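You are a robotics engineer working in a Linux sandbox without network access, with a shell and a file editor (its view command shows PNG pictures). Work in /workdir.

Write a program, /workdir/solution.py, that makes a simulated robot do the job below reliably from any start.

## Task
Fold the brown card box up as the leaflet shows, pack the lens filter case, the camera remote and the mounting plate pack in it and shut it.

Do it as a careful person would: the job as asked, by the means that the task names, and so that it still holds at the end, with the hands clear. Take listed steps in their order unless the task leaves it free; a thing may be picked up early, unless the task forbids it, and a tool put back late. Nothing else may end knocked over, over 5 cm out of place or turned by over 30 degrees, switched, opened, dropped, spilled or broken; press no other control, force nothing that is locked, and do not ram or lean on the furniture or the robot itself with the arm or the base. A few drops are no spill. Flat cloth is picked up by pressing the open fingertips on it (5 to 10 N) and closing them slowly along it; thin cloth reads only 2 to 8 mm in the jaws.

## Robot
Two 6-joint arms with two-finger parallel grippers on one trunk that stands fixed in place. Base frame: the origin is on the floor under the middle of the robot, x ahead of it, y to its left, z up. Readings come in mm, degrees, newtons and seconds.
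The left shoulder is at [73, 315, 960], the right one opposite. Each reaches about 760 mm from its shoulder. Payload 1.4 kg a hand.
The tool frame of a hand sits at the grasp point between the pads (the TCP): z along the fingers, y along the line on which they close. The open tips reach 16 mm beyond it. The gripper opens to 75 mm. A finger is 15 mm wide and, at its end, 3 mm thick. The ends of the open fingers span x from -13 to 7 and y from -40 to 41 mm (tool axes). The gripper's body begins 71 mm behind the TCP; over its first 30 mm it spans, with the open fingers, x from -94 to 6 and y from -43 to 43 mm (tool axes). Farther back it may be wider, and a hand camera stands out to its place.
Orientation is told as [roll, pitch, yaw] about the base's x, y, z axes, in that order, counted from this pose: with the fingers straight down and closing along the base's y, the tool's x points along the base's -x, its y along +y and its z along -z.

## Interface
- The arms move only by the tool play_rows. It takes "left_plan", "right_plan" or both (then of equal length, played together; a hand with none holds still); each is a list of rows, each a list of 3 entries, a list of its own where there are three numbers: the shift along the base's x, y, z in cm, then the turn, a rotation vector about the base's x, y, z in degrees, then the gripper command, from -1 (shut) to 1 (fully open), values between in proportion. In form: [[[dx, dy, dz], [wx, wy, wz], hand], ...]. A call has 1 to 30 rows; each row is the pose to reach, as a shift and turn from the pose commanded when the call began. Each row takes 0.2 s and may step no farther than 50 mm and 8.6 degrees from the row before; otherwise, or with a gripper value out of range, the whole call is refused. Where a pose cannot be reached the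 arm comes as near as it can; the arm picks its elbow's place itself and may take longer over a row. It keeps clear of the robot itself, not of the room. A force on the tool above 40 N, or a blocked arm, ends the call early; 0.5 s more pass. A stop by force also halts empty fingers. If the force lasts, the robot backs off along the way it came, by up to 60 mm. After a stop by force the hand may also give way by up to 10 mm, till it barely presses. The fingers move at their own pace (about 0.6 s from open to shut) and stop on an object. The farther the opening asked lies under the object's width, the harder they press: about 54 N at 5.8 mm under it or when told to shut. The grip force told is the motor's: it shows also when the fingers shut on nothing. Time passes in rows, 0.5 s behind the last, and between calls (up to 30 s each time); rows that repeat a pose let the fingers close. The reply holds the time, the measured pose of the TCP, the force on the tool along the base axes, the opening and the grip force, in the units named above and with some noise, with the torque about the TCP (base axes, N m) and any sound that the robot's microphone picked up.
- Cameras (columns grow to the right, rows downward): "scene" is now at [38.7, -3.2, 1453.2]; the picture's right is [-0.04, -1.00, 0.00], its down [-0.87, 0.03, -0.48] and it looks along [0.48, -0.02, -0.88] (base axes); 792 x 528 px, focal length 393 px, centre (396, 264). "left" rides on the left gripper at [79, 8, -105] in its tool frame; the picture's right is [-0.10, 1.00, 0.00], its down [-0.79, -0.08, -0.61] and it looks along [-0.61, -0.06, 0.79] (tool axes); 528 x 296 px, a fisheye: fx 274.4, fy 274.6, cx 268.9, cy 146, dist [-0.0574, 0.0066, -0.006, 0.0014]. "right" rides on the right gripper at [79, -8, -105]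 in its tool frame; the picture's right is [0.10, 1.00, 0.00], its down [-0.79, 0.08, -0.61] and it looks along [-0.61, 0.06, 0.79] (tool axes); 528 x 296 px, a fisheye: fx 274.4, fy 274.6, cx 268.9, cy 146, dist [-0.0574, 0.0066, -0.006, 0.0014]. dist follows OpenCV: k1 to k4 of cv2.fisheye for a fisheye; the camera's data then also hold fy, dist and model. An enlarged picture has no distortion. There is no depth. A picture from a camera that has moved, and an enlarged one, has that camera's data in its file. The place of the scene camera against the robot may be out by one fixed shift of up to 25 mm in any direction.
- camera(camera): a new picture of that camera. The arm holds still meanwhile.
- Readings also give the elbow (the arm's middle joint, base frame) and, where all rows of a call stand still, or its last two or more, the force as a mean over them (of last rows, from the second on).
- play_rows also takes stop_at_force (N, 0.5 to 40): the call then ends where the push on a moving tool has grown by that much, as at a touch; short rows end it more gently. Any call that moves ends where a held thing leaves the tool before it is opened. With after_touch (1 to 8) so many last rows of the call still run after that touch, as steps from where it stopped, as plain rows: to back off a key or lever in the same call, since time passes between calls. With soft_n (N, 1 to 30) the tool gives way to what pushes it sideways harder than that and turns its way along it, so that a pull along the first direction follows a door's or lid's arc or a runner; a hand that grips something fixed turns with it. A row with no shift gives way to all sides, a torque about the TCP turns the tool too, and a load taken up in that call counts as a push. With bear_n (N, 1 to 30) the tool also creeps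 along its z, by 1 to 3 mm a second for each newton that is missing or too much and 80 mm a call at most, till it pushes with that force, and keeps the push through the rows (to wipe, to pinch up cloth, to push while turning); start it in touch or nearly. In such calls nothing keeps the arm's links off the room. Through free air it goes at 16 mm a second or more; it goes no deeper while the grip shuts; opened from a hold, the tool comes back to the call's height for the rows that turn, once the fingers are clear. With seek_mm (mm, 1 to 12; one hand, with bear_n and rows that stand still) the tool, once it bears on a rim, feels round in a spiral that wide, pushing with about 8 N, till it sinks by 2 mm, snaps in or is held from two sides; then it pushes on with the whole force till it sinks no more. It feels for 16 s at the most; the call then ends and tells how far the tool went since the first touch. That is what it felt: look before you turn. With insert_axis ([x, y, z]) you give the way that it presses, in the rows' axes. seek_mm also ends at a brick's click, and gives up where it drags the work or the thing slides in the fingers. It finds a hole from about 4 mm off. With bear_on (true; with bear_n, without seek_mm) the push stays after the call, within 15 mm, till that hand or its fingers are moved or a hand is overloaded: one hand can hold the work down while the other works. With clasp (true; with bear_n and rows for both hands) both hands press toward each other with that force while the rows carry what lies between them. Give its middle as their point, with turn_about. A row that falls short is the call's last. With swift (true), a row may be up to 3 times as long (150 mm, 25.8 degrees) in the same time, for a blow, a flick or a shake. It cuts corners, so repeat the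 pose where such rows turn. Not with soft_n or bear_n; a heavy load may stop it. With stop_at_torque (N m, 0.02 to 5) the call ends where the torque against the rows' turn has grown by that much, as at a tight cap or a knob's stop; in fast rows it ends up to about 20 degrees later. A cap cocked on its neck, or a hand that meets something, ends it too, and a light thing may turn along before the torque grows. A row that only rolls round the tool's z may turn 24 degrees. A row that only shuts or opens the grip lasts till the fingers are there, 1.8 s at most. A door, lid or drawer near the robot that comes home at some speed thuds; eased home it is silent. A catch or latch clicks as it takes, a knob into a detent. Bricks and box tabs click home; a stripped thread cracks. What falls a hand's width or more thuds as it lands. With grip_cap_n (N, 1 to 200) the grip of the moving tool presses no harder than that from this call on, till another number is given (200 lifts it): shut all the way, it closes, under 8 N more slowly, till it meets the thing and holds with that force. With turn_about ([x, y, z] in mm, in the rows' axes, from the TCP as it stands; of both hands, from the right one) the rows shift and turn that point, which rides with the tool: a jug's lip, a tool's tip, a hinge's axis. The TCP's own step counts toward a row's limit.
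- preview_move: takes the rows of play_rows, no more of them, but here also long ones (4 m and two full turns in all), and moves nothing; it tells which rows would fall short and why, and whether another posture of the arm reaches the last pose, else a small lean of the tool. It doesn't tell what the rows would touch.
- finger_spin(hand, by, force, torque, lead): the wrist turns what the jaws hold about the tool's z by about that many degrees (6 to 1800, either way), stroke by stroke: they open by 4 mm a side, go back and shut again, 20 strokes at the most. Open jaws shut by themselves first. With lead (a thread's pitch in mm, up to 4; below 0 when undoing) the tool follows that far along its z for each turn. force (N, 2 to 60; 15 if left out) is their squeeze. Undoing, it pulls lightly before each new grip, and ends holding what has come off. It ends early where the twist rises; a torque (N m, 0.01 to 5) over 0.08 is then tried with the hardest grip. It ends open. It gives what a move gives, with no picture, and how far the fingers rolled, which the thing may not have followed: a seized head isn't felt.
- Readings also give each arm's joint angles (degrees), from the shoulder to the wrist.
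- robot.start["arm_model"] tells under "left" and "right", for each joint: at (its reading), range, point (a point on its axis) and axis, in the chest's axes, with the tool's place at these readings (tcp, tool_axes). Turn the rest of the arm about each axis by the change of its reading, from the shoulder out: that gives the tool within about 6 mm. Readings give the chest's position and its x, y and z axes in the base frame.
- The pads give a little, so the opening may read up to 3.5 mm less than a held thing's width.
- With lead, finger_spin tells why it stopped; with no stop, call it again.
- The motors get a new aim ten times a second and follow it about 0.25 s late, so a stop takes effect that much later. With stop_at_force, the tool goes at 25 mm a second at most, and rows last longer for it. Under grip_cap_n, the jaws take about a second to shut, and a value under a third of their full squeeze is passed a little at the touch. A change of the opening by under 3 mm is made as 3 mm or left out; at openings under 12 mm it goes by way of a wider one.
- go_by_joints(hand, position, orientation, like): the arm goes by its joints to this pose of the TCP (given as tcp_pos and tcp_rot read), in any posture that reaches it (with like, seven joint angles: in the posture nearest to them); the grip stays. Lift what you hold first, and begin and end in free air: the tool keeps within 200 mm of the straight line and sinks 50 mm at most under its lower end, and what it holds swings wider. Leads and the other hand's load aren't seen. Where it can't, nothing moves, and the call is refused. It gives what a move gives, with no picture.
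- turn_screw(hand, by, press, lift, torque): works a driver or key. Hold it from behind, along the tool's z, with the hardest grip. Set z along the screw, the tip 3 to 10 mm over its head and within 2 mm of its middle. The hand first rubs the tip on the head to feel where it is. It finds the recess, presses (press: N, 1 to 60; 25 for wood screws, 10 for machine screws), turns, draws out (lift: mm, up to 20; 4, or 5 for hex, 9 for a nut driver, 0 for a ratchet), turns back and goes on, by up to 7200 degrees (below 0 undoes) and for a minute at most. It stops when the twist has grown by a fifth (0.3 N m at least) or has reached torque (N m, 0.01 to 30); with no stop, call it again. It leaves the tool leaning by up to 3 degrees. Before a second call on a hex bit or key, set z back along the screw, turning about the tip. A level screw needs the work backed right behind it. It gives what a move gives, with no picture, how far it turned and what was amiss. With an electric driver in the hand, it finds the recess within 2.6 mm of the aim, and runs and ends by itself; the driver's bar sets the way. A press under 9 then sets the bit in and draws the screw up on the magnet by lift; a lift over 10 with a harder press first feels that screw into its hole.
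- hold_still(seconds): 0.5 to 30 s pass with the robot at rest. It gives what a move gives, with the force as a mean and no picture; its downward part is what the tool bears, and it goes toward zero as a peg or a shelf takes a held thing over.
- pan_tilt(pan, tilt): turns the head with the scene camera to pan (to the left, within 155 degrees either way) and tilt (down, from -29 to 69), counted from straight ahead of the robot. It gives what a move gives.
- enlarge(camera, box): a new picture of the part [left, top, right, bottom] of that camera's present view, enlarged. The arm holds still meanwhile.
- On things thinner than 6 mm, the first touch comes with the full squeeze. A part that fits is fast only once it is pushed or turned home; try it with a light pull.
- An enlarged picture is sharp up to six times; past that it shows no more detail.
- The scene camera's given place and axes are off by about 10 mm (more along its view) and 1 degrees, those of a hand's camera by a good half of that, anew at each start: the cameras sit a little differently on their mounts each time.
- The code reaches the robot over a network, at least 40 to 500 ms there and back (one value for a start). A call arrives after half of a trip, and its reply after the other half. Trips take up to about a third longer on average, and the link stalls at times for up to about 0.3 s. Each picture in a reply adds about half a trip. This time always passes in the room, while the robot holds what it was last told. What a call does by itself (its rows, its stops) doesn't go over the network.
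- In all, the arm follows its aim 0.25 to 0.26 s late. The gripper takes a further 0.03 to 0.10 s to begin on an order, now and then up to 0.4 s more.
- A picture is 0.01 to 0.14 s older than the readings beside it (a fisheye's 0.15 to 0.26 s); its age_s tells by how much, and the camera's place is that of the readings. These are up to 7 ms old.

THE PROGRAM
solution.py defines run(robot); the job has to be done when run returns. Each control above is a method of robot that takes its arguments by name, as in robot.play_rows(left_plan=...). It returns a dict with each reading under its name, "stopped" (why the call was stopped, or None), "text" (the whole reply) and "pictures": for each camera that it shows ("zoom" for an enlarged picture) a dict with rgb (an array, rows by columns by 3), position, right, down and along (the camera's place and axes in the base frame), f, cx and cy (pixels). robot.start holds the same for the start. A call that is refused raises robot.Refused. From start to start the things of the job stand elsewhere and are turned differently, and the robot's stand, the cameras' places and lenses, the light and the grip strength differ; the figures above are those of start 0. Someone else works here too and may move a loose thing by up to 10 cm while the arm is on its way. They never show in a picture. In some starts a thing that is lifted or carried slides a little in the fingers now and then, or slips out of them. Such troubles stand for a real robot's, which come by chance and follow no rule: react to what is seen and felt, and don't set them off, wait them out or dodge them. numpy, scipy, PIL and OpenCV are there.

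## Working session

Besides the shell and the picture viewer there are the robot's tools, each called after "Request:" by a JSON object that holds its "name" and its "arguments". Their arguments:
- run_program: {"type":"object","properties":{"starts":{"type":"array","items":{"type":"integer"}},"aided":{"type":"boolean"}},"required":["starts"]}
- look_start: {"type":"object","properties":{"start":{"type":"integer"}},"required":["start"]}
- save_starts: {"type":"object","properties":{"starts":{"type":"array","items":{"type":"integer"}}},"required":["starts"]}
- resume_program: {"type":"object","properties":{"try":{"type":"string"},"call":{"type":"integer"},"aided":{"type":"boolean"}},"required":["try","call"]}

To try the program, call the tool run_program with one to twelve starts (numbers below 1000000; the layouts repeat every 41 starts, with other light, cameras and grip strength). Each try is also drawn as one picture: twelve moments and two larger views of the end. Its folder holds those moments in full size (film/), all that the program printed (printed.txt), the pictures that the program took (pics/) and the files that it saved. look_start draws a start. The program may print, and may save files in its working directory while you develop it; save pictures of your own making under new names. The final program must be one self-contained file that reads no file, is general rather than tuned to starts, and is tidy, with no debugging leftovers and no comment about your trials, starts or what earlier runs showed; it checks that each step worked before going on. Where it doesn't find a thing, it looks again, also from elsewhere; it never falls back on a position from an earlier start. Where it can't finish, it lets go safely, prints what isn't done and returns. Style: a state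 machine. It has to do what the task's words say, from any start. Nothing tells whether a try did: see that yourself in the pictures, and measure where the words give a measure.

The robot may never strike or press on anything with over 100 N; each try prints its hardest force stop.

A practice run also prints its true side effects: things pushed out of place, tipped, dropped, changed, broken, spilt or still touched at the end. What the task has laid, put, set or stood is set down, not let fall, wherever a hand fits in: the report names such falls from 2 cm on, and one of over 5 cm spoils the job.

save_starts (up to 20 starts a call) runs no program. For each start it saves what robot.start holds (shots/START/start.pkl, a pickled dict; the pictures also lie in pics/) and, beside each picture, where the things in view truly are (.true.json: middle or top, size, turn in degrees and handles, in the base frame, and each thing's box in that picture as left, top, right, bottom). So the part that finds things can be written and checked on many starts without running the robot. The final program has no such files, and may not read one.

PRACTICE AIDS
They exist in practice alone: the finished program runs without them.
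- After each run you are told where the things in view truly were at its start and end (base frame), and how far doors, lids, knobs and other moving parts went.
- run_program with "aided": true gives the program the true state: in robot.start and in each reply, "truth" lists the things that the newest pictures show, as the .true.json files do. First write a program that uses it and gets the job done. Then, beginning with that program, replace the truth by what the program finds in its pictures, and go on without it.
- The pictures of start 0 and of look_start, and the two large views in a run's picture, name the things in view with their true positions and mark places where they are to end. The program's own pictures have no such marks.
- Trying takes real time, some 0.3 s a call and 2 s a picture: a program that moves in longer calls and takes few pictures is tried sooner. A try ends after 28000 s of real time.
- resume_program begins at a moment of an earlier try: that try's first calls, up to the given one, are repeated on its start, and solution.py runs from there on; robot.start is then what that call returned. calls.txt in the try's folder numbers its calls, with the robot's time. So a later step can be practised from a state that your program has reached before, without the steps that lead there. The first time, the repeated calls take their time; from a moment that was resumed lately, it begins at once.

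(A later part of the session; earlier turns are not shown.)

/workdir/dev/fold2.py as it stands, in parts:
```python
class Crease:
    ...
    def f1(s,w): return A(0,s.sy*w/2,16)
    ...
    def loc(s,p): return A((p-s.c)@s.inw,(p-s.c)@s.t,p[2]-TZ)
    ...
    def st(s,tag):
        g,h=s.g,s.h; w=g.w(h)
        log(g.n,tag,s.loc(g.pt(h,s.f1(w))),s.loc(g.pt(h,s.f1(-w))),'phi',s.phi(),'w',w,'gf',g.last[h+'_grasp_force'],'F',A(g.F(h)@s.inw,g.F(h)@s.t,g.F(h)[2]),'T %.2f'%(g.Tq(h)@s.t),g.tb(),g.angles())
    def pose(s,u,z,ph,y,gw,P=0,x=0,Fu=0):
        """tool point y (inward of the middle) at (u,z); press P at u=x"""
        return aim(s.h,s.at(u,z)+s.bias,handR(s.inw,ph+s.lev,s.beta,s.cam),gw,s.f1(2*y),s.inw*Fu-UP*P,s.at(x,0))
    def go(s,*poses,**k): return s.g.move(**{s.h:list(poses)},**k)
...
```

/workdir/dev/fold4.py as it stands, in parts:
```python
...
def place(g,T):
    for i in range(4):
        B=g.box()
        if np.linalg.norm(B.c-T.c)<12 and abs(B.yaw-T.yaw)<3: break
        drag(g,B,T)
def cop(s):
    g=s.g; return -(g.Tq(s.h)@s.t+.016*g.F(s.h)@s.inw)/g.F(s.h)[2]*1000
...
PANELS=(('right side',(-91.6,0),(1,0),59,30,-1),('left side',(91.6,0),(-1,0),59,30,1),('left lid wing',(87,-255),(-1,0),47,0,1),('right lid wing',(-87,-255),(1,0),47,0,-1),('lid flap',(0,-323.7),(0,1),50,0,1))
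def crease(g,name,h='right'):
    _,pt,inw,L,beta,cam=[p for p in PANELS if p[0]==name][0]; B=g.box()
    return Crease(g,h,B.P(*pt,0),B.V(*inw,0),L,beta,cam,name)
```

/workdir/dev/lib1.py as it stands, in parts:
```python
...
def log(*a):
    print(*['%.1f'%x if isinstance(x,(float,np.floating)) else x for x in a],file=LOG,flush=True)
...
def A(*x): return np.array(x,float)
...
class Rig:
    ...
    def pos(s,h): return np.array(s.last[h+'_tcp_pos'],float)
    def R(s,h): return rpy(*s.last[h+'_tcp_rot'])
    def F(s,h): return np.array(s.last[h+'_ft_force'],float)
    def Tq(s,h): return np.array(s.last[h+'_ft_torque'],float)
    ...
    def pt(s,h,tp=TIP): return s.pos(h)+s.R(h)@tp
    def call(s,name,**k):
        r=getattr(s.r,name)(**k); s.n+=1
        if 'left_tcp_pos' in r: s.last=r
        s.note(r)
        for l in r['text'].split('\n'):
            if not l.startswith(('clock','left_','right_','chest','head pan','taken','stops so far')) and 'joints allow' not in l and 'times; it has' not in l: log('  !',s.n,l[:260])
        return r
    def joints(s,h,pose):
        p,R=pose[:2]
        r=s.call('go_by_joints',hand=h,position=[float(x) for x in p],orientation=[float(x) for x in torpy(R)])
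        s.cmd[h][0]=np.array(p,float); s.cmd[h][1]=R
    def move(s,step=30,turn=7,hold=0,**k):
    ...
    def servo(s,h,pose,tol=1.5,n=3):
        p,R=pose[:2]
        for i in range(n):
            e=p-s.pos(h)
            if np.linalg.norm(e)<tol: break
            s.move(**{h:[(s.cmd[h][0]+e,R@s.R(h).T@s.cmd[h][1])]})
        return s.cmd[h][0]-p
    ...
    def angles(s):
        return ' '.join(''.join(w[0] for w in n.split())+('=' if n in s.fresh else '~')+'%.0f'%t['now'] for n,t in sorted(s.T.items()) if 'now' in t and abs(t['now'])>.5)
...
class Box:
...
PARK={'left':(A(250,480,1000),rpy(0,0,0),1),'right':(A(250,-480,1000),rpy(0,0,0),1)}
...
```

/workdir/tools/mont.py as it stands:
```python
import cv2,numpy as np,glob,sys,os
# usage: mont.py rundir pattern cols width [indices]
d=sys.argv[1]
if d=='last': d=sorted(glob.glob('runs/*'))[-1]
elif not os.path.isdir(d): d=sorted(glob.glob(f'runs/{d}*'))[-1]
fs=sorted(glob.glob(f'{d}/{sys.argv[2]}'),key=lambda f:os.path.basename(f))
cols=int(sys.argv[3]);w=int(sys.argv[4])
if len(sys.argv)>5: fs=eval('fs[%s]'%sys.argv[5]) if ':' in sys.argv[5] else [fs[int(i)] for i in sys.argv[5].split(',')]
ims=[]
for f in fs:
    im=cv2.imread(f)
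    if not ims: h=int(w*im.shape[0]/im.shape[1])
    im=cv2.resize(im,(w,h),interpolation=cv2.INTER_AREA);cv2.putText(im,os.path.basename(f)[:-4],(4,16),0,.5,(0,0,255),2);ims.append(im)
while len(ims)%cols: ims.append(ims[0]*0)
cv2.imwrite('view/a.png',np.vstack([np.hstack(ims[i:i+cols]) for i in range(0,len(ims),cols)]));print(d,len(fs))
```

View /workdir/view/a.png

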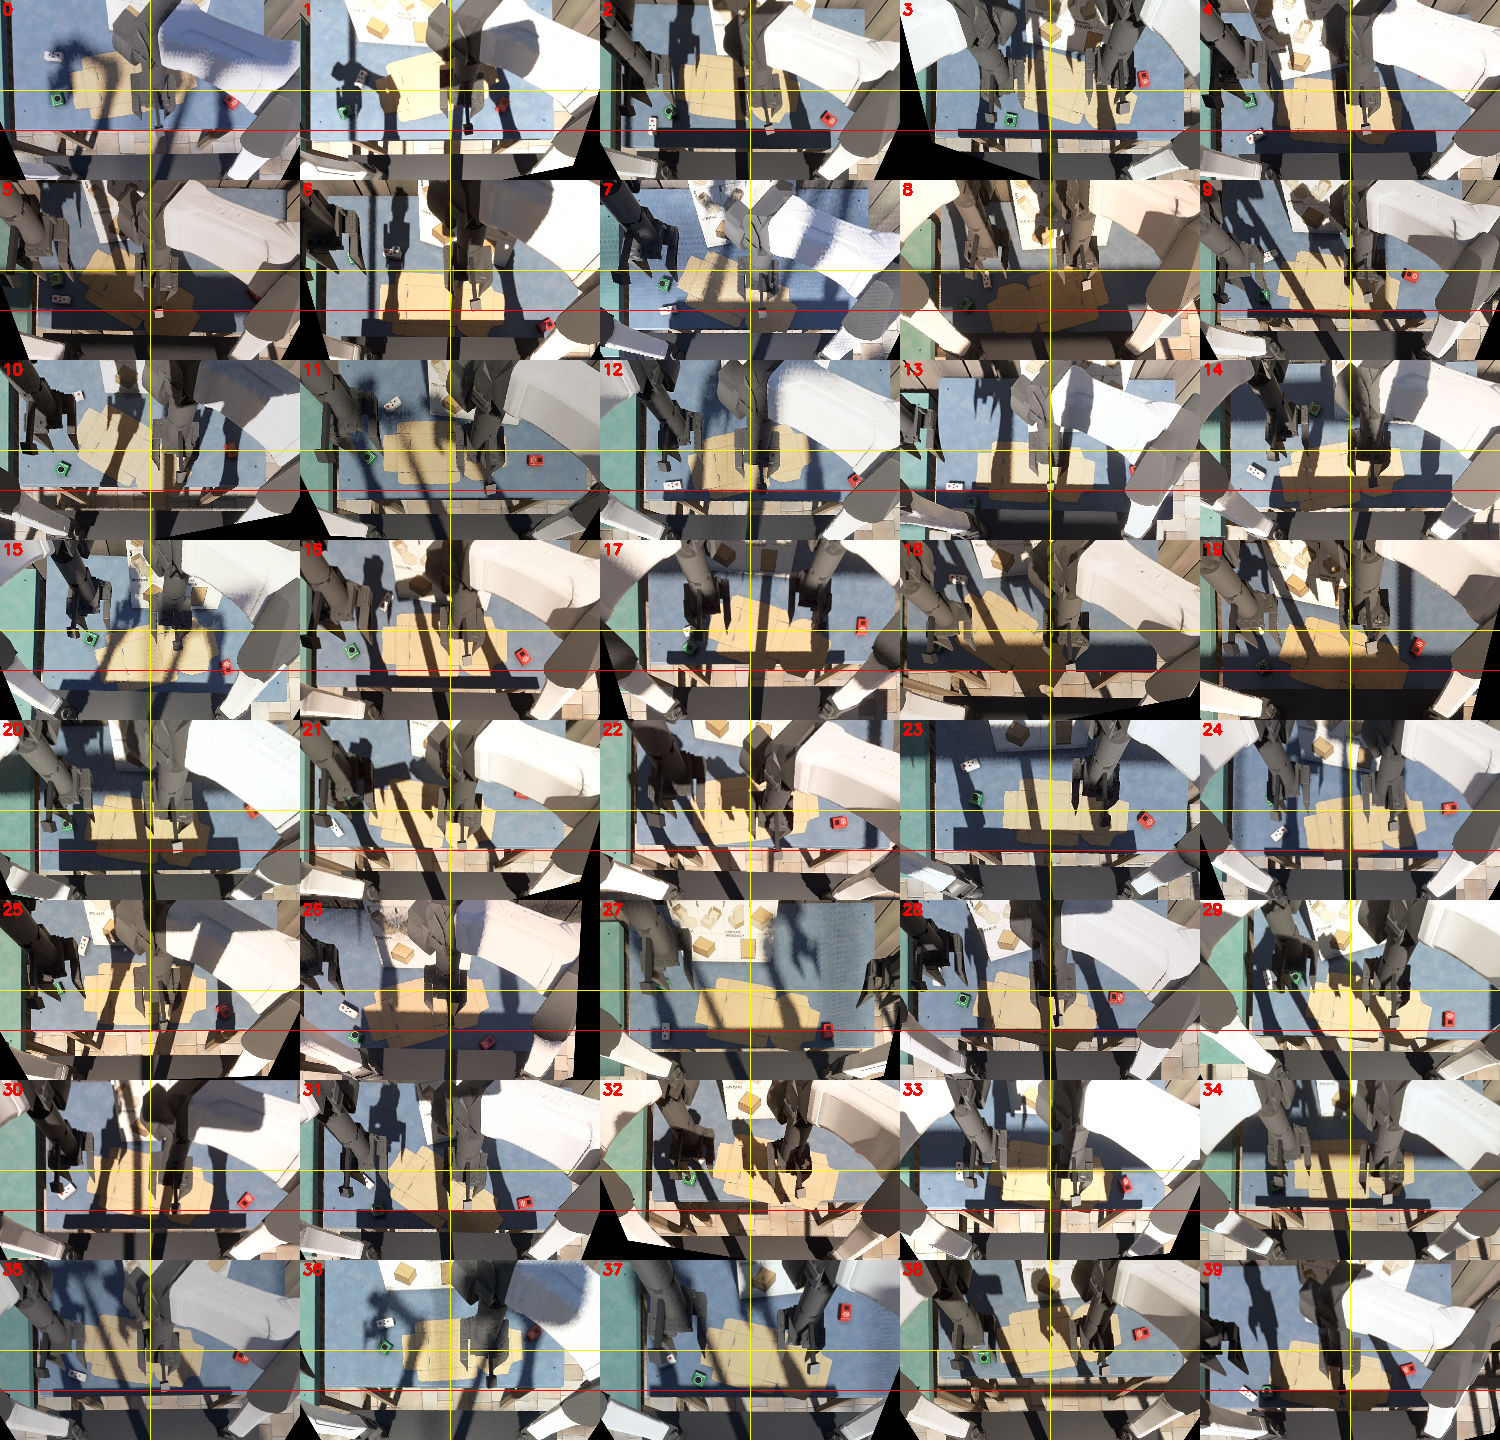

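```bash
cd /workdir; python3 - <<'EOF'
import cv2,glob,numpy as np
a=cv2.imread('runs/022_start12/pics/067_right.png'); b=cv2.imread('runs/022_start12/pics/068_zoom.png'); print(b.shape)
cv2.imwrite('/workdir/view/b.png',np.hstack([a,cv2.resize(b,(528,296))]))
EOF
```

```text
(528, 528, 3)
```

View /workdir/view/b.png

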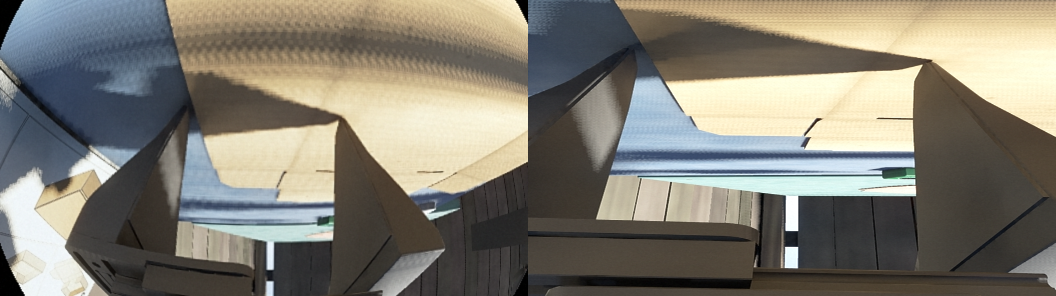

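```bash
cd /workdir; cat > dev/e10.py <<'EOF'
def run(robot):
    g=Rig(robot); g.call('camera',camera='right')
    s=crease(g,'left side'); L=59; P=15
    def shot():
        w=g.w('right'); cx=262-w*.99
        g.call('enlarge',camera='right',box=[int(cx-25),83,int(cx+25),133])
    g.move(right=[(g.pos('right'),g.R('right'),1)]) if 0 else None
    s.st('start'); shot()
    # the commanded pose of the earlier try is kept by the robot: move relative to it
    def rel(dph,w,du=0,**k):
        a=s.pose(4,3,rel.ph,rel.w/2,rel.w,P,-27); b=s.pose(4,3,rel.ph+dph,w/2,w,P,-27)
        g.cmd['right']=list(a); s.go(b,**k); rel.ph+=dph; rel.w=w; s.st('%d %d %.0f'%(dph,w,cop(s))); shot()
    rel.ph=-3; rel.w=75
    rel(0,71,grip_cap_n=30); rel(0,67); rel(0,63); rel(1.5,63); rel(0,59.5); rel(1.5,59.5); rel(1.5,59.5); rel(2,59.5); rel(3,59.5); rel(4,59.5); rel(4,56)
EOF
cat dev/lib1.py dev/fold2.py dev/fold4.py dev/e10.py > solution.py
```

```text
(no output)
```

Request:
{"name": "resume_program", "arguments": {"try": "021_start12", "call": 53, "aided": true}}

```text
start 12: the program ran to its end; ended at 87 s after 24 calls; force stops 0; side effects: gear box is still touched; picture: runs/023_start12/film.png
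truly, at the start (base frame, mm): brown card box middle [434.0, 69.0, 741.0], turned -168.0 degrees; lens filter case middle [501.0, 413.0, 748.0], turned -25.0 degrees; brown card box inside top [434.0, 67.0, 743.0], turned -168.0 degrees; camera remote middle [324.0, 364.0, 748.0], turned -174.0 degrees; mounting plate pack middle [344.0, -522.0, 748.0], turned 126.0 degrees; brown card box right front ear middle [291.0, 158.0, 741.0], turned to -0.0 degrees (shut 90.0, open 0.0); brown card box wall top middle [401.0, 219.0, 741.0], turned to -0.0 degrees (shut 90.0, open 0.0); brown card box front wall middle [408.0, 187.0, 741.0], turned to -0.0 degrees (shut 90.0, open 0.0); brown card box inner wall middle [394.0, 251.0, 741.0], turned to -0.0 degrees (shut 90.0, open 0.0); brown card box right back ear middle [341.0, -72.0, 741.0], turned to 0.0 degrees (shut 90.0, open 0.0); brown card box right side middle [316.0, 43.0, 741.0], turned to -0.0 degrees (shut 90.0, open 0.0); brown card box left front ear middle [527.0, 209.0, 741.0], turned to -0.0 degrees (shut 90.0, open 0.0); brown card box back wall middle [460.0, -50.0, 741.0], turned to -0.0 degrees (shut 90.0, open 0.0); brown card box right lid wing middle [378.0, -190.0, 741.0], turned to 0.0 degrees (shut 90.0, open 0.0); brown card box left side middle [552.0, 94.0, 741.0], turned to 0.0 degrees (shut 90.0, open 0.0); brown card box lid middle [485.0, -163.0, 741.0], turned to 0.0 degrees (shut 90.0, open 0.0)
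truly, at the end (base frame, mm): brown card box middle [445.0, 3.0, 741.0], turned 165.0 degrees; lens filter case middle [501.0, 413.0, 748.0], turned -25.0 degrees; brown card box inside top [445.0, 2.0, 743.0], turned 165.0 degrees; camera remote middle [324.0, 364.0, 748.0], turned -174.0 degrees; mounting plate pack middle [344.0, -522.0, 748.0], turned 126.0 degrees; brown card box left side middle [562.0, -28.0, 742.0], turned to 0.1 degrees (shut 90.0, open 0.0); brown card box left back ear middle [531.0, -142.0, 742.0], turned to 0.2 degrees (shut 90.0, open 0.0); brown card box left front ear middle [593.0, 85.0, 742.0], turned to 0.1 degrees (shut 90.0, open 0.0); brown card box back wall middle [413.0, -114.0, 741.0], turned to 0.0 degrees (shut 90.0, open 0.0); brown card box front wall middle [477.0, 120.0, 742.0], turned to 0.1 degrees (shut 90.0, open 0.0); brown card box wall top middle [486.0, 152.0, 742.0], turned to 0.1 degrees (shut 90.0, open 0.0); brown card box inner wall middle [494.0, 183.0, 742.0], turned to 0.0 degrees (shut 90.0, open 0.0); brown card box left lid wing middle [488.0, -258.0, 742.0], turned to 0.2 degrees (shut 90.0, open 0.0); folding leaflet middle [776.0, -103.0, 873.0], turned -103.0 degrees; brown card box right side middle [329.0, 35.0, 748.0], turned to 12.0 degrees (shut 90.0, open 0.0); brown card box lid middle [383.0, -226.0, 741.0], turned to -0.0 degrees (shut 90.0, open 0.0)
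truly, parts that move: brown card box right front ear turns from 90 (shut) to 0 (open) degrees: -0 at the start, -0 to -0 on the way, -0 at the end; brown card box wall top turns from 90 (shut) to 0 (open) degrees: -0 at the start, -0 to 0.2 on the way, 0.1 at the end; brown card box front wall turns from 90 (shut) to 0 (open) degrees: -0 at the start, -0 to 0.1 on the way, 0.1 at the end; brown card box inner wall turns from 90 (shut) to 0 (open) degrees: -0 at the start, -0 to -0 on the way, 0 at the end; brown card box right back ear turns from 90 (shut) to 0 (open) degrees: 0 at the start, 0 to 0 on the way, 0 at the end; brown card box right side turns from 90 (shut) to 0 (open) degrees: -0 at the start, -0 to 12 on the way, 12 at the end; brown card box left front ear turns from 90 (shut) to 0 (open) degrees: -0 at the start, -0 to 0.1 on the way, 0.1 at the end; brown card box back wall turns from 90 (shut) to 0 (open) degrees: -0 at the start, -0 to 0.1 on the way, 0 at the end
```

```bash
cd /workdir; tools/L 12; python3 tools/mont.py last 'pics/*zoom.png' 6 260
```

```text
runs/023_start12
1 start [12.   6.   2.3] [-62.6   6.6  -3.7] phi -4.6 w 74.8 gf 0.0 F [ 1.2  0.8 17. ] T 0.52 [444.0, 3.0] y-15 t0 rs=12
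3 0 71 18 [11.5  5.4  2. ] [-59.3   5.8  -3.3] phi -4.3 w 71.0 gf 1.4 F [-1.9  0.2 16.8] T -0.28 [446.0, 3.0] y-15 t0 rs=12
5 0 67 33 [9.4 5.2 1.9] [-58.2   5.8  -3.1] phi -4.2 w 67.7 gf 4.0 F [-3.4 -1.4 16. ] T -0.47 [446.0, 3.0] y-15 t0 rs=12
7 0 63 25 [5.6 5.6 1.5] [-57.    6.4  -2.7] phi -3.8 w 62.7 gf 0.8 F [-0.5  1.7 15.1] T -0.38 [444.0, 3.0] y-15 t0 ls=1 rs=12
9 1 63 32 [5.4 5.5 1.5] [-57.3   6.7  -1.8] phi -3.0 w 62.8 gf 0.7 F [-3.1 -0.2 16.6] T -0.48 [444.0, 3.0] y-15 t0 ls=1 rs=12
11 0 59 30 [4.5 6.  1.5] [-55.7   7.1  -1.4] phi -2.8 w 60.3 gf 3.6 F [-3.6  0.4 16. ] T -0.42 [444.0, 3.0] y-15 t0 ls=2 rs=12
13 1 59 36 [4.2 5.8 1.2] [-56.1   7.   -0.2] phi -1.3 w 60.3 gf 3.0 F [-3.1  0.4 15.5] T -0.51 [444.0, 3.0] y-15 t0 ls=3 rs=12
15 1 59 35 [4.6 6.3 1. ] [-55.6   7.5   1.1] phi 0.1 w 60.2 gf 3.0 F [-3.6 -0.4 15.9] T -0.49 [444.0, 3.0] y-15 t0 ls=5 rs=12
17 2 59 40 [4.6 6.2 0.8] [-55.6   7.5   3. ] phi 2.2 w 60.2 gf 3.0 F [-4.4 -0.3 15.8] T -0.57 [444.0, 3.0] y-15 t0 ls=7 rs=12
19 3 59 39 [5.1 6.4 0.1] [-54.8   7.9   5.2] phi 4.9 w 60.2 gf 2.9 F [-3.6 -0.2 15.7] T -0.56 [444.0, 3.0] y-15 t0 ls=9 rs=12
21 4 59 28 [ 5.5  6.3 -0.4] [-53.1   8.    8.5] phi 8.7 w 59.3 gf 0.0 F [-2.1  0.6 16.1] T -0.41 [444.0, 3.0] y-15 t0 rs=12
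  ! 23 stopped in row 1 (right hand): the arm was blocked (hand on something outside); the commanded pose is now the measured one
23 4 56 17 [-1.5  0.3  3.9] [-56.    2.8  17.8] phi 14.3 w 56.3 gf 0.2 F [-0.9 -0.   0.3] T 0.01 [445.0, 3.0] y-15 t0 rs=12
runs/023_start12 12
```

View /workdir/view/a.png

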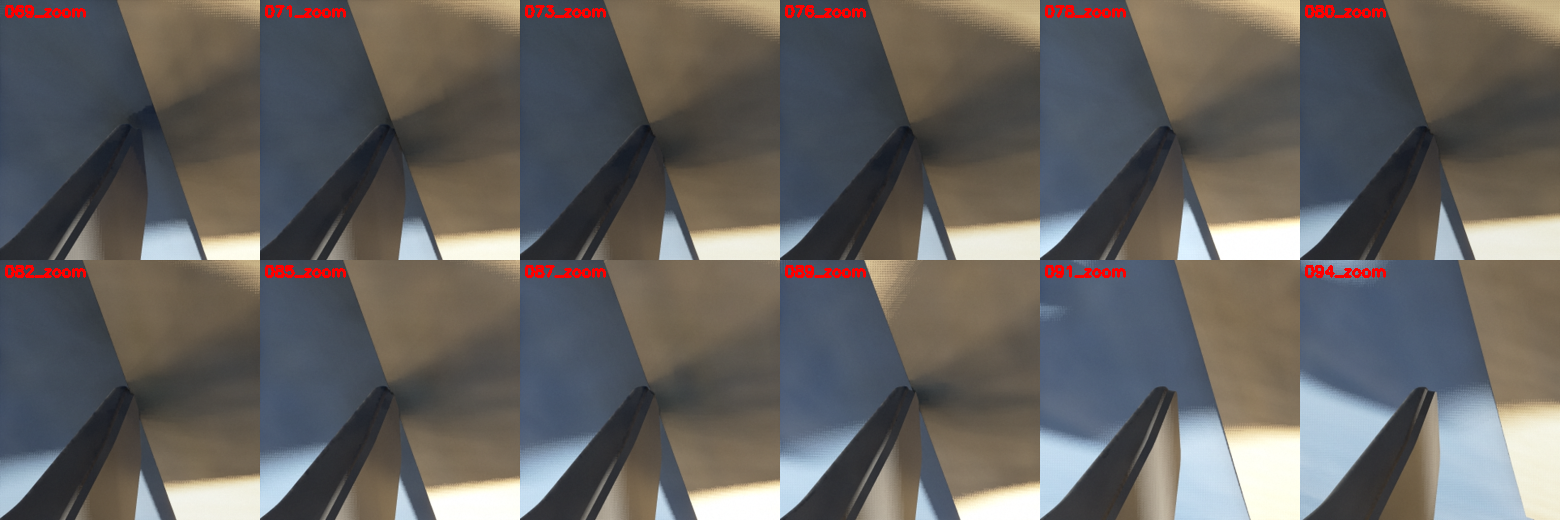

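```bash
cd /workdir; cat > dev/fold5.py <<'EOF'
def pry(s,P=16,caps=(7.9,12),top=38,turn=6):
    g=s.g; L=s.L; s.bias=A(0,0,0); s.lev=0
    w=min(75,L+26); d=w-L-5.5
    g.joints(s.h,s.pose(d,70,-2,w/2,w))
    s.go(s.pose(d,13,-2,w/2,w),hold=1,grip_cap_n=200)
    s.bias=g.servo(s.h,s.pose(d,13,-2,w/2,w),n=2)
    ph=-4.
    s.go(s.pose(d,3,ph,w/2,w,2,d-w/2),s.pose(d,3,ph,w/2,w,P*.7,d-w/2),step=12)
    z=float(np.clip(s.loc(g.pt(s.h,s.f1(w)))[2],-2,9))
    gain=.07; last=0
    for i in range(5):
        s.go(s.pose(d,z,ph,w/2,w,P,d-w/2))
        x=cop(s)
        if -26<x<0: break
        if x*last<0: gain*=.6
        last=x; ph+=(-13-x)*gain
    s.st('level %d %.0f'%(i,x))
    u=d-2; w=L+6
    s.go(s.pose(u,z,ph-.5,w/2,w,P,u-w/2),grip_cap_n=30); s.st('gap %.0f'%cop(s))
    s.lev=ph; u=4
    s.go(s.pose(u,z,0,w/2,L-9,P,u-w/2+3),s.pose(u,z,1,w/2,L-9,P,u-15),s.pose(u,z,3,w/2,L-9,P,u-5),s.pose(u,z,6,w/2,L-9,P,u+3),grip_cap_n=caps[0]); s.st('r6')
    th1=g.T[s.name]['now']; w=g.w(s.h)
    s.go(s.pose(u,z,14,w/2,L-10,P,u+10),s.pose(u,z,top,w/2,L-10,P*.8,u+22),turn=turn,grip_cap_n=caps[1]); s.st('top')
    held=g.last[s.h+'_grasp_force']>4; th=g.T[s.name]['now']
    s.go(s.pose(u,3,top-8,w/2,75,6,u),s.pose(u,11,10,37.5,75),s.pose(u,70,0,37.5,75),step=20,turn=6); s.st('free')
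    return int(th1),int(th),int(g.T[s.name]['now'])
def cop(s):
    g=s.g; return -(g.Tq(s.h)@s.t)/max(g.F(s.h)[2],3)*1000
EOF
cat > dev/e9.py <<'EOF'
def run(robot):
    g=Rig(robot); out=[]
    try:
        place(g,Box((445,0),-18))
        g.joints('left',PARK['left'])
        for p in PANELS:
            res=[]
            for k in range(2):
                g.call('camera',camera='scene'); log(p[0]); res.append(pry(crease(g,p[0])))
                if res[-1][2]>=10: break
            out.append(res)
        g.joints('right',PARK['right']); g.call('camera',camera='scene')
    except robot.Refused as e: log('REFUSED',e)
    print(out,g.angles())
EOF
cat dev/lib1.py dev/fold2.py dev/fold4.py dev/fold5.py dev/e9.py > solution.py
```

```text
(no output)
```

Request:
{"name": "run_program", "arguments": {"starts": [12,27,30], "aided": true}}

```text
start 12: the program ran to its end; ended at 193 s after 149 calls; force stops 0; side effects: none; picture: runs/024_start12/film.png
truly, at the start (base frame, mm): brown card box middle [434.0, 69.0, 741.0], turned -168.0 degrees; lens filter case middle [501.0, 413.0, 748.0], turned -25.0 degrees; brown card box inside top [434.0, 67.0, 743.0], turned -168.0 degrees; camera remote middle [324.0, 364.0, 748.0], turned -174.0 degrees; mounting plate pack middle [344.0, -522.0, 748.0], turned 126.0 degrees; brown card box right front ear middle [291.0, 158.0, 741.0], turned to -0.0 degrees (shut 90.0, open 0.0); brown card box wall top middle [401.0, 219.0, 741.0], turned to -0.0 degrees (shut 90.0, open 0.0); brown card box front wall middle [408.0, 187.0, 741.0], turned to -0.0 degrees (shut 90.0, open 0.0); brown card box inner wall middle [394.0, 251.0, 741.0], turned to -0.0 degrees (shut 90.0, open 0.0); brown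 card box right back ear middle [341.0, -72.0, 741.0], turned to 0.0 degrees (shut 90.0, open 0.0); brown card box right side middle [316.0, 43.0, 741.0], turned to -0.0 degrees (shut 90.0, open 0.0); brown card box left front ear middle [527.0, 209.0, 741.0], turned to -0.0 degrees (shut 90.0, open 0.0); brown card box back wall middle [460.0, -50.0, 741.0], turned to -0.0 degrees (shut 90.0, open 0.0); brown card box right lid wing middle [378.0, -190.0, 741.0], turned to 0.0 degrees (shut 90.0, open 0.0); brown card box left side middle [552.0, 94.0, 741.0], turned to 0.0 degrees (shut 90.0, open 0.0); brown card box lid middle [485.0, -163.0, 741.0], turned to 0.0 degrees (shut 90.0, open 0.0)
truly, at the end (base frame, mm): brown card box middle [436.0, 7.0, 742.0], turned 163.0 degrees; lens filter case middle [501.0, 413.0, 748.0], turned -25.0 degrees; brown card box inside top [435.0, 5.0, 743.0], turned 163.0 degrees; camera remote middle [324.0, 364.0, 748.0], turned -174.0 degrees; mounting plate pack middle [344.0, -522.0, 748.0], turned 126.0 degrees; brown card box lid flap middle [336.0, -327.0, 745.0], turned to 7.5 degrees (shut 90.0, open 0.0); brown card box right lid wing middle [262.0, -193.0, 749.0], turned to 19.3 degrees (shut 90.0, open 0.0); brown card box lid middle [368.0, -221.0, 741.0], turned to 0.0 degrees (shut 90.0, open 0.0); brown card box left lid wing middle [472.0, -256.0, 743.0], turned to 4.3 degrees (shut 90.0, open 0.0); brown card box right front ear middle [355.0, 154.0, 750.0], turned to 0.1 degrees (shut 90.0, open 0.0)
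truly, parts that move: brown card box right front ear turns from 90 (shut) to 0 (open) degrees: -0 at the start, -0 to 0.2 on the way, 0.1 at the end; brown card box wall top turns from 90 (shut) to 0 (open) degrees: -0 at the start, -0 to 0.3 on the way, 0.2 at the end; brown card box front wall turns from 90 (shut) to 0 (open) degrees: -0 at the start, -0 to 0.4 on the way, -0 at the end; brown card box inner wall turns from 90 (shut) to 0 (open) degrees: -0 at the start, -0 to 0.1 on the way, 0 at the end; brown card box right back ear turns from 90 (shut) to 0 (open) degrees: 0 at the start, 0 to 0.1 on the way, -0 at the end; brown card box right side turns from 90 (shut) to 0 (open) degrees: -0 at the start, -0 to 43.5 on the way, 16.2 at the end; brown card box left front ear turns from 90 (shut) to 0 (open) degrees: -0 at the start, -0 to 0.2 on the way, 0.2 at the end; brown card box back wall turns from 90 (shut) to 0 (open) degrees: -0 at the start, -0.2 to 0.1 on the way, -0 at the end
[[(5, 5, 5), (10, 43, 16)], [(5, 3, 3), (9, 41, 14)], [(5, 1, 2), (10, 4, 4)], [(8, 45, 19)], [(5, 1, 1), (6, 7, 7)]] llw=4 ls~15 lf=8 rlw=19 rs~16

start 27: the program ran to its end; ended at 156 s after 138 calls; force stops 0; side effects: none; picture: runs/024_start27/film.png
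truly, at the start (base frame, mm): brown card box middle [377.0, 47.0, 741.0], turned 169.0 degrees; lens filter case middle [515.0, 429.0, 748.0], turned -109.0 degrees; brown card box inside top [377.0, 46.0, 743.0], turned 169.0 degrees; camera remote middle [286.0, 415.0, 748.0], turned 89.0 degrees; mounting plate pack middle [282.0, -368.0, 748.0], turned 92.0 degrees; brown card box lid flap middle [311.0, -295.0, 741.0], turned to 0.0 degrees (shut 90.0, open 0.0); brown card box right front ear middle [281.0, 186.0, 741.0], turned to -0.0 degrees (shut 90.0, open 0.0); brown card box wall top middle [406.0, 199.0, 741.0], turned to -0.0 degrees (shut 90.0, open 0.0); brown card box inner wall middle [412.0, 231.0, 741.0], turned to -0.0 degrees (shut 90.0, open 0.0); brown card box front wall middle [400.0, 166.0, 741.0], turned to -0.0 degrees (shut 90.0, open 0.0); brown card box lid middle [332.0, -186.0, 741.0], turned to 0.0 degrees (shut 90.0, open 0.0); brown card box left lid wing middle [440.0, -210.0, 741.0], turned to 0.0 degrees (shut 90.0, open 0.0); brown card box right side middle [258.0, 70.0, 741.0], turned to -0.0 degrees (shut 90.0, open 0.0); brown card box right lid wing middle [223.0, -169.0, 741.0], turned to 0.0 degrees (shut 90.0, open 0.0); brown card box left front ear middle [518.0, 140.0, 741.0], turned to -0.0 degrees (shut 90.0, open 0.0); brown card box left side middle [496.0, 24.0, 741.0], turned to 0.0 degrees (shut 90.0, open 0.0)
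truly, at the end (base frame, mm): brown card box middle [433.0, 22.0, 742.0], turned 162.0 degrees; lens filter case middle [515.0, 429.0, 748.0], turned -109.0 degrees; brown card box inside top [433.0, 20.0, 743.0], turned 162.0 degrees; camera remote middle [286.0, 415.0, 748.0], turned 89.0 degrees; mounting plate pack middle [281.0, -370.0, 748.0], turned 92.0 degrees; brown card box lid flap middle [327.0, -310.0, 746.0], turned to 9.4 degrees (shut 90.0, open 0.0); brown card box lid middle [361.0, -204.0, 741.0], turned to 0.0 degrees (shut 90.0, open 0.0); brown card box right lid wing middle [255.0, -174.0, 742.0], turned to 0.2 degrees (shut 90.0, open 0.0); brown card box left lid wing middle [465.0, -242.0, 742.0], turned to 0.2 degrees (shut 90.0, open 0.0); brown card box right front ear middle [354.0, 171.0, 743.0], turned to 0.2 degrees (shut 90.0, open 0.0); brown card box inner wall middle [491.0, 199.0, 742.0], turned to -0.0 degrees (shut 90.0, open 0.0)
truly, parts that move: brown card box lid flap turns from 90 (shut) to 0 (open) degrees: 0 at the start, 0 to 9.4 on the way, 9.4 at the end; brown card box right front ear turns from 90 (shut) to 0 (open) degrees: -0 at the start, -0 to 0.3 on the way, 0.2 at the end; brown card box wall top turns from 90 (shut) to 0 (open) degrees: -0 at the start, -0 to 0.2 on the way, 0.1 at the end; brown card box inner wall turns from 90 (shut) to 0 (open) degrees: -0 at the start, -0 to -0 on the way, -0 at the end; brown card box front wall turns from 90 (shut) to 0 (open) degrees: -0 at the start, -0 to 0.2 on the way, 0.1 at the end; brown card box lid turns from 90 (shut) to 0 (open) degrees: 0 at the start, -0.1 to 0.1 on the way, 0 at the end; brown card box left lid wing turns from 90 (shut) to 0 (open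) degrees: 0 at the start, -0.2 to 0.2 on the way, 0.2 at the end; brown card box right side turns from 90 (shut) to 0 (open) degrees: -0 at the start, -0 to 5 on the way, 3.3 at the end
[[(4, 0, 0), (5, 3, 3)], [(5, 37, 12)], [(0, 0, 0), (0, 0, 0)], [(0, 0, 0), (0, 0, 0)], [(0, 0, 0), (6, 9, 9)]] ls~12 lf=9 rs~3

start 30: the program ran to its end; ended at 227 s after 164 calls; force stops 0; side effects: none; picture: runs/024_start30/film.png
truly, at the start (base frame, mm): brown card box middle [421.0, 76.0, 741.0], turned 167.0 degrees; lens filter case middle [622.0, 358.0, 748.0], turned -97.0 degrees; brown card box inside top [421.0, 75.0, 743.0], turned 167.0 degrees; camera remote middle [381.0, 396.0, 748.0], turned 38.0 degrees; mounting plate pack middle [331.0, -448.0, 748.0], turned -130.0 degrees; brown card box right front ear middle [329.0, 218.0, 741.0], turned to -0.0 degrees (shut 90.0, open 0.0); brown card box right back ear middle [277.0, -12.0, 741.0], turned to 0.0 degrees (shut 90.0, open 0.0); brown card box right lid wing middle [260.0, -134.0, 741.0], turned to 0.0 degrees (shut 90.0, open 0.0); brown card box right side middle [303.0, 103.0, 741.0], turned to -0.0 degrees (shut 90.0, open 0.0); brown card box front wall middle [448.0, 195.0, 741.0], turned to -0.0 degrees (shut 90.0, open 0.0); brown card box wall top middle [455.0, 227.0, 741.0], turned to -0.0 degrees (shut 90.0, open 0.0); brown card box back wall middle [394.0, -42.0, 741.0], turned to -0.0 degrees (shut 90.0, open 0.0); brown card box inner wall middle [462.0, 258.0, 741.0], turned to -0.0 degrees (shut 90.0, open 0.0); brown card box lid middle [369.0, -155.0, 741.0], turned to 0.0 degrees (shut 90.0, open 0.0); brown card box lid flap middle [344.0, -264.0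, 741.0], turned to 0.0 degrees (shut 90.0, open 0.0); brown card box left lid wing middle [475.0, -183.0, 741.0], turned to 0.0 degrees (shut 90.0, open 0.0)
truly, at the end (base frame, mm): brown card box middle [441.0, 24.0, 742.0], turned 162.0 degrees; lens filter case middle [622.0, 358.0, 748.0], turned -97.0 degrees; brown card box inside top [440.0, 22.0, 743.0], turned 162.0 degrees; camera remote middle [381.0, 396.0, 748.0], turned 38.0 degrees; mounting plate pack middle [331.0, -448.0, 748.0], turned -130.0 degrees; brown card box lid flap middle [336.0, -307.0, 749.0], turned to 18.5 degrees (shut 90.0, open 0.0); brown card box lid middle [369.0, -202.0, 741.0], turned to 0.0 degrees (shut 90.0, open 0.0); brown card box right lid wing middle [263.0, -173.0, 742.0], turned to 0.2 degrees (shut 90.0, open 0.0); brown card box left lid wing middle [473.0, -239.0, 742.0], turned to 0.3 degrees (shut 90.0, open 0.0); brown card box right front ear middle [361.0, 172.0, 748.0], turned to 0.1 degrees (shut 90.0, open 0.0)
truly, parts that move: brown card box right front ear turns from 90 (shut) to 0 (open) degrees: -0 at the start, -0 to 0.2 on the way, 0.1 at the end; brown card box right back ear turns from 90 (shut) to 0 (open) degrees: 0 at the start, 0 to 0.2 on the way, 0.1 at the end; brown card box right lid wing turns from 90 (shut) to 0 (open) degrees: 0 at the start, 0 to 6.5 on the way, 0.2 at the end; brown card box right side turns from 90 (shut) to 0 (open) degrees: -0 at the start, -0 to 38.4 on the way, 12.7 at the end; brown card box front wall turns from 90 (shut) to 0 (open) degrees: -0 at the start, -0 to 0.3 on the way, 0 at the end; brown card box wall top turns from 90 (shut) to 0 (open) degrees: -0 at the start, -0 to 0.2 on the way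, 0.1 at the end; brown card box back wall turns from 90 (shut) to 0 (open) degrees: -0 at the start, -0.1 to 0.1 on the way, -0 at the end; brown card box inner wall turns from 90 (shut) to 0 (open) degrees: -0 at the start, -0 to 0.1 on the way, 0 at the end
[[(4, 1, 1), (6, 38, 12)], [(6, 0, 0), (5, 0, 0)], [(5, 0, 0), (0, 0, 0)], [(6, 0, 0), (5, 0, 0)], [(6, 6, 6), (12, 45, 18)]] lf=18 rs~13
```

```bash
cd /workdir; tools/L 30 | grep -v free | cut -c1-125 | sed -n 5,46p; tools/L 27 | grep -v free| cut -c1-125 | sed -n 19,42p
```

```text
right side
33 level 2 -22 [ 5.2 -3.7  9.1] [-69.   -4.4   2.7] phi -4.9 w 74.4 gf 0.1 F [ 1.  -2.6 19.9] T 0.44 [445.0, 10.0] y-16 t0 
34 gap -10 [ 2.3 -4.   8.7] [-62.9  -4.7   2.9] phi -5.1 w 65.5 gf 3.7 F [-0.3 -0.7 19.5] T 0.19 [442.0, 11.0] y-16 t0 
35 r6 [-1.3 -4.2  7.7] [-61.2  -4.7   7.1] phi -0.5 w 59.9 gf 8.4 F [-0.1  0.8 17.4] T -0.62 [442.0, 12.0] y-16 t0 rs=4
36 top [-0.6 -4.8  3.3] [-42.8  -3.9  28.7] phi 31.0 w 49.3 gf 0.1 F [0.3 0.1 8.9] T -0.14 [441.0, 12.0] y-16 t0 rs=2
right side
45 level 1 -21 [ 6.1 -2.5  9.2] [-68.5  -3.3   2.7] phi -4.9 w 74.9 gf 0.0 F [ 2.1 -1.2 19.9] T 0.43 [442.0, 12.0] y-16 t0 rs
46 gap -10 [ 2.4 -2.7  8.8] [-62.8  -3.4   2.9] phi -5.1 w 65.5 gf 4.2 F [ 0.3 -2.1 18.9] T 0.20 [439.0, 13.0] y-16 t0 rs=2
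47 r6 [-2.8 -3.4  7.7] [-60.6  -4.    7.1] phi -0.6 w 57.8 gf 8.3 F [-0.8 -0.3 16.1] T -0.51 [438.0, 13.0] y-16 t0 rs=6
48 top [-1.5 -3.9  3.7] [-48.1  -4.1  31.9] phi 31.2 w 54.4 gf 9.2 F [-2.4  0.5 10.4] T -0.37 [438.0, 13.0] y-16 t0 rs=38
left side
60 level 4 -17 [13.9  3.3  1.5] [-60.7   2.4   2. ] phi 0.4 w 74.6 gf 0.0 F [ 0.2 -1.2 16.5] T 0.27 [439.0, 13.0] y-16 t0 rs=
61 gap 13 [9.8 2.2 1.3] [-56.3   1.9   1.6] phi 0.3 w 66.1 gf 6.5 F [-2.1  0.2 15.6] T -0.20 [439.0, 13.0] y-16 t0 rs=13
62 r6 [6.1 1.  2.3] [-56.9   1.    8.9] phi 6.0 w 63.4 gf 8.3 F [-1.9 -1.  15.3] T -0.61 [439.0, 13.0] y-16 t0 ls=6 rs=13
63 top [6.2 2.2 8. ] [-33.4   1.1  38.8] phi 37.8 w 50.2 gf 0.0 F [ 3.7  2.5 18.4] T -0.49 [439.0, 13.0] y-16 t0 rs=13
left side
75 level 4 -9 [13.6  3.   1.4] [-61.2   2.    2. ] phi 0.4 w 74.8 gf 0.0 F [ 0.  -0.8 16.9] T 0.15 [440.0, 13.0] y-16 t0 rs=1
76 gap 8 [9.7 2.  1.5] [-56.3   1.6   1.8] phi 0.3 w 66.0 gf 5.7 F [-1.6 -1.2 15.7] T -0.13 [439.0, 13.0] y-16 t0 rs=13
77 r6 [6.4 0.8 2.6] [-56.2   0.4   8.9] phi 5.8 w 63.0 gf 6.2 F [-1.8 -0.4 15. ] T -0.63 [439.0, 13.0] y-16 t0 ls=6 rs=13
78 top [4.1 1.5 8.1] [-34.8   0.2  38.2] phi 37.7 w 49.2 gf 0.0 F [ 3.9  2.5 17. ] T -0.43 [439.0, 13.0] y-16 t0 rs=13
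left lid wing
88 level 3 -9 [24.1 -1.8  2. ] [-50.5  -1.9   0.4] phi -1.2 w 74.6 gf 0.1 F [ 1.1  0.2 16. ] T 0.15 [439.0, 13.0] y-17 t0 rs=
89 gap 30 [10.7 -3.1  2.6] [-44.7  -3.2   2.4] phi -0.2 w 55.4 gf 3.1 F [-4.  -0.7 14.2] T -0.42 [438.0, 15.0] y-17 t0 llw=2 
90 r6 [ 6.4 -3.6  3. ] [-44.   -3.8   6.1] phi 3.5 w 50.5 gf 6.9 F [-1.4 -1.6 17.1] T -0.55 [437.0, 15.0] y-17 t0 llw=6 rs=13
91 top [ 5.2 -4.1  6.8] [-25.7  -4.   28.7] phi 35.4 w 37.9 gf 0.1 F [ 5.5 -0.6 17. ] T -0.35 [438.0, 15.0] y-17 t0 rs=13
left lid wing
103 level 4 28 [24.1 -2.   2.8] [-50.5  -1.7   4.1] phi 1.0 w 74.6 gf 0.1 F [-3.9 -0.5 15.7] T -0.44 [438.0, 15.0] y-17 t0 rs
104 gap -10 [13.  -3.4  2.7] [-40.9  -3.3   3.3] phi 0.7 w 53.9 gf 3.6 F [ 1.   0.3 15.2] T 0.15 [437.0, 15.0] y-17 t0 rs=13
105 r6 [ 3.5 -3.   3.3] [-34.7  -2.7   6. ] phi 4.1 w 38.3 gf 0.1 F [-0.5 -0.1 17.4] T -0.43 [437.0, 16.0] y-17 t0 rs=13
106 top [ 6.3 -3.   7. ] [-23.7  -2.8  29.9] phi 37.4 w 37.7 gf 0.1 F [ 3.4 -1.1 16.4] T -0.27 [437.0, 16.0] y-17 t0 rs=13
right lid wing
118 level 4 -11 [21.2  0.9  6.4] [-52.9   0.9   1.5] phi -3.8 w 74.3 gf 0.1 F [ 0.4  1.3 18.4] T 0.20 [437.0, 16.0] y-17 t0 r
119 gap 28 [12.4 -0.1  5.5] [-48.1  -0.2   2.7] phi -2.7 w 60.6 gf 22.5 F [-5.5  0.9 23.5] T -0.66 [436.0, 15.0] y-17 t0 rlw=
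120 r6 [4.  0.8 4.9] [-47.3   0.6   6.3] phi 1.5 w 51.4 gf 8.2 F [-1.5  0.7 16.4] T -0.47 [437.0, 15.0] y-17 t0 rlw=6 rs=13
121 top [ 1.7 -1.3  2.6] [-31.1  -1.7  23.6] phi 32.6 w 38.9 gf 0.0 F [-0.9 -1.1  9.9] T -0.16 [437.0, 16.0] y-17 t0 rs=13
right lid wing
129 level 0 -5 [21.4  1.3  6.2] [-53.2   1.5   1.3] phi -3.8 w 74.8 gf 0.1 F [ 0.6  0.9 16.9] T 0.08 [437.0, 16.0] y-17 t0 rs
130 gap 28 [15.1  0.9  5.6] [-48.4   0.9   2.4] phi -2.9 w 63.5 gf 13.4 F [-4.3  0.7 21. ] T -0.58 [437.0, 16.0] y-18 t0 rlw=
131 r6 [5.6 1.5 5. ] [-47.1   1.3   5.8] phi 0.9 w 52.7 gf 7.9 F [-0.2  0.4 15.6] T -0.54 [438.0, 16.0] y-17 t0 rlw=6 rs=13
132 top [ 1.2 -0.4  2.8] [-29.6  -1.   22.7] phi 32.9 w 36.7 gf 0.0 F [-0.4 -0.   9.7] T -0.13 [437.0, 16.0] y-17 t0 rs=13
lid flap
144 level 4 -26 [18.7 -0.2 -0.7] [-55.8   0.    0.3] phi 0.7 w 74.5 gf 0.0 F [ 0.6 -0.  12.5] T 0.33 [437.0, 16.0] y-17 t0 rs
left lid wing
62 level 4 41 [24.4 -1.3 -0.3] [-50.2  -1.4   0.7] phi 0.8 w 74.7 gf 0.2 F [-4.3 -1.6 14.5] T -0.59 [433.0, 9.0] y-17 t0 ls=1
63 gap -4 [15.9 -2.6 -0.3] [-40.8  -2.8  -0.3] phi 0.0 w 56.7 gf 3.5 F [ 1.2 -1.1 13.7] T 0.06 [433.0, 10.0] y-17 t0 ls=12 rs
64 r6 [ 3.4 -1.   0.3] [-34.6  -0.8   3. ] phi 4.0 w 38.1 gf 0.4 F [-0.7 -1.8 14.6] T -0.35 [433.0, 10.0] y-17 t0 ls=12 rs=3
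65 top [ 6.4 -2.2  3.6] [-23.4  -2.   26.3] phi 37.2 w 37.5 gf 0.0 F [ 1.  -1.3 14.7] T -0.21 [433.0, 10.0] y-17 t0 ls=12 rs=
left lid wing
77 level 4 39 [23.1 -3.8 -0.4] [-51.3  -3.5   0.2] phi 0.4 w 74.4 gf 0.1 F [-2.7 -0.3 15.4] T -0.60 [433.0, 10.0] y-17 t0 ls=
78 gap -5 [13.5 -4.  -0.4] [-42.9  -3.7  -0.4] phi 0.0 w 56.4 gf 2.8 F [ 0.9 -0.5 14.7] T 0.08 [432.0, 11.0] y-17 t0 ls=12 rs
79 r6 [ 2.1 -4.7  0.3] [-36.6  -4.4   2.7] phi 3.5 w 38.8 gf 0.1 F [-1.1 -1.9 14.6] T -0.37 [432.0, 11.0] y-17 t0 ls=12 rs=3
80 top [ 4.4 -4.3  3.6] [-26.   -3.9  26.4] phi 36.9 w 38.1 gf 0.1 F [ 0.8 -1.1 16.6] T -0.29 [432.0, 11.0] y-17 t0 ls=12 rs=
right lid wing
91 level 3 -10 [22.3  0.1  0.6] [-52.3  -0.1   1.2] phi 0.5 w 74.7 gf 0.0 F [ 0.1 -0.1 12. ] T 0.12 [432.0, 11.0] y-17 t0 ls=
92 gap 10 [15.6  0.1  0.8] [-37.7  -0.    1.4] phi 0.7 w 53.3 gf 2.3 F [-2.8 -0.  12.5] T -0.12 [432.0, 12.0] y-17 t0 ls=12 r
93 r6 [6.  1.1 0.5] [-32.3   0.6   3.6] phi 4.6 w 38.4 gf 0.8 F [ 0.3 -0.6 10.6] T -0.30 [431.0, 12.0] y-17 t0 ls=12 rs=3
94 top [ 9.4 -0.9 -0.7] [-20.8  -1.5  22.1] phi 37.1 w 37.8 gf 0.3 F [-1.4 -0.9 12.6] T -0.15 [431.0, 12.0] y-17 t0 ls=12 rs=
right lid wing
106 level 4 22 [21.8  1.1  0.6] [-52.8   0.9   1.6] phi 0.8 w 74.7 gf 0.1 F [-1.8 -0.5 11. ] T -0.24 [431.0, 12.0] y-17 t0 ls
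107 gap -3 [13.9  2.3  0.7] [-39.7   2.1   1.1] phi 0.5 w 53.6 gf 1.7 F [-0.3  0.6 12.7] T 0.04 [431.0, 12.0] y-18 t0 ls=12 r
108 r6 [2.9 2.6 0.6] [-35.1   2.3   3.5] phi 4.5 w 38.1 gf 0.5 F [ 0.7 -0.8  8.7] T -0.26 [430.0, 13.0] y-18 t0 ls=12 rs=3
109 top [ 6.4  1.3 -0.5] [-23.6   0.7  22.1] phi 37.0 w 37.5 gf 0.0 F [-1.6 -1.7  9.5] T -0.09 [430.0, 13.0] y-18 t0 ls=12 rs
lid flap
121 level 4 -36 [18.2 -1.1  7.4] [-56.6  -0.8  12.1] phi 3.6 w 75.0 gf 0.0 F [ 2.9 -0.8 20.4] T 0.73 [430.0, 12.0] y-18 t0 ls
122 gap -28 [2.2 0.9 3.4] [-53.9   0.5  11.8] phi 8.5 w 56.7 gf 1.0 F [-0.9  0.5 18.2] T 0.51 [430.0, 12.0] y-18 t0 ls=12 rs=
123 r6 [-13.4   1.8   2.4] [-54.7   1.6  12.3] phi 13.6 w 42.5 gf 0.9 F [ 0.7  1.1 14.9] T 0.33 [430.0, 12.0] y-18 t0 ls=12 r
```

```bash
cd /workdir; cat > dev/e10.py <<'EOF'
def run(robot):
    g=Rig(robot); g.call('camera',camera='right')
    s=crease(g,'left side'); L=59; P=16; s.lev=0
    def shot():
        w=g.w('right'); cx=262-w*.99
        g.call('enlarge',camera='right',box=[int(cx-15),92,int(cx+15),122])
    s.st('start'); shot(); u=4; z=1.5
    g.cmd['right']=list(s.pose(u,z,6,31.5,L-9,P,u+3))
    for i,ph in enumerate(range(8,39,2)):
        s.go(s.pose(u,z,ph,31.5,L-9,P,u+3+(ph-6)*.5),grip_cap_n=12); s.st('%d'%ph)
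        if i%2==0: shot()
        if g.w('right')<52: break
EOF
cat dev/lib1.py dev/fold2.py dev/fold4.py dev/fold5.py dev/e10.py > solution.py
```

```text
(no output)
```

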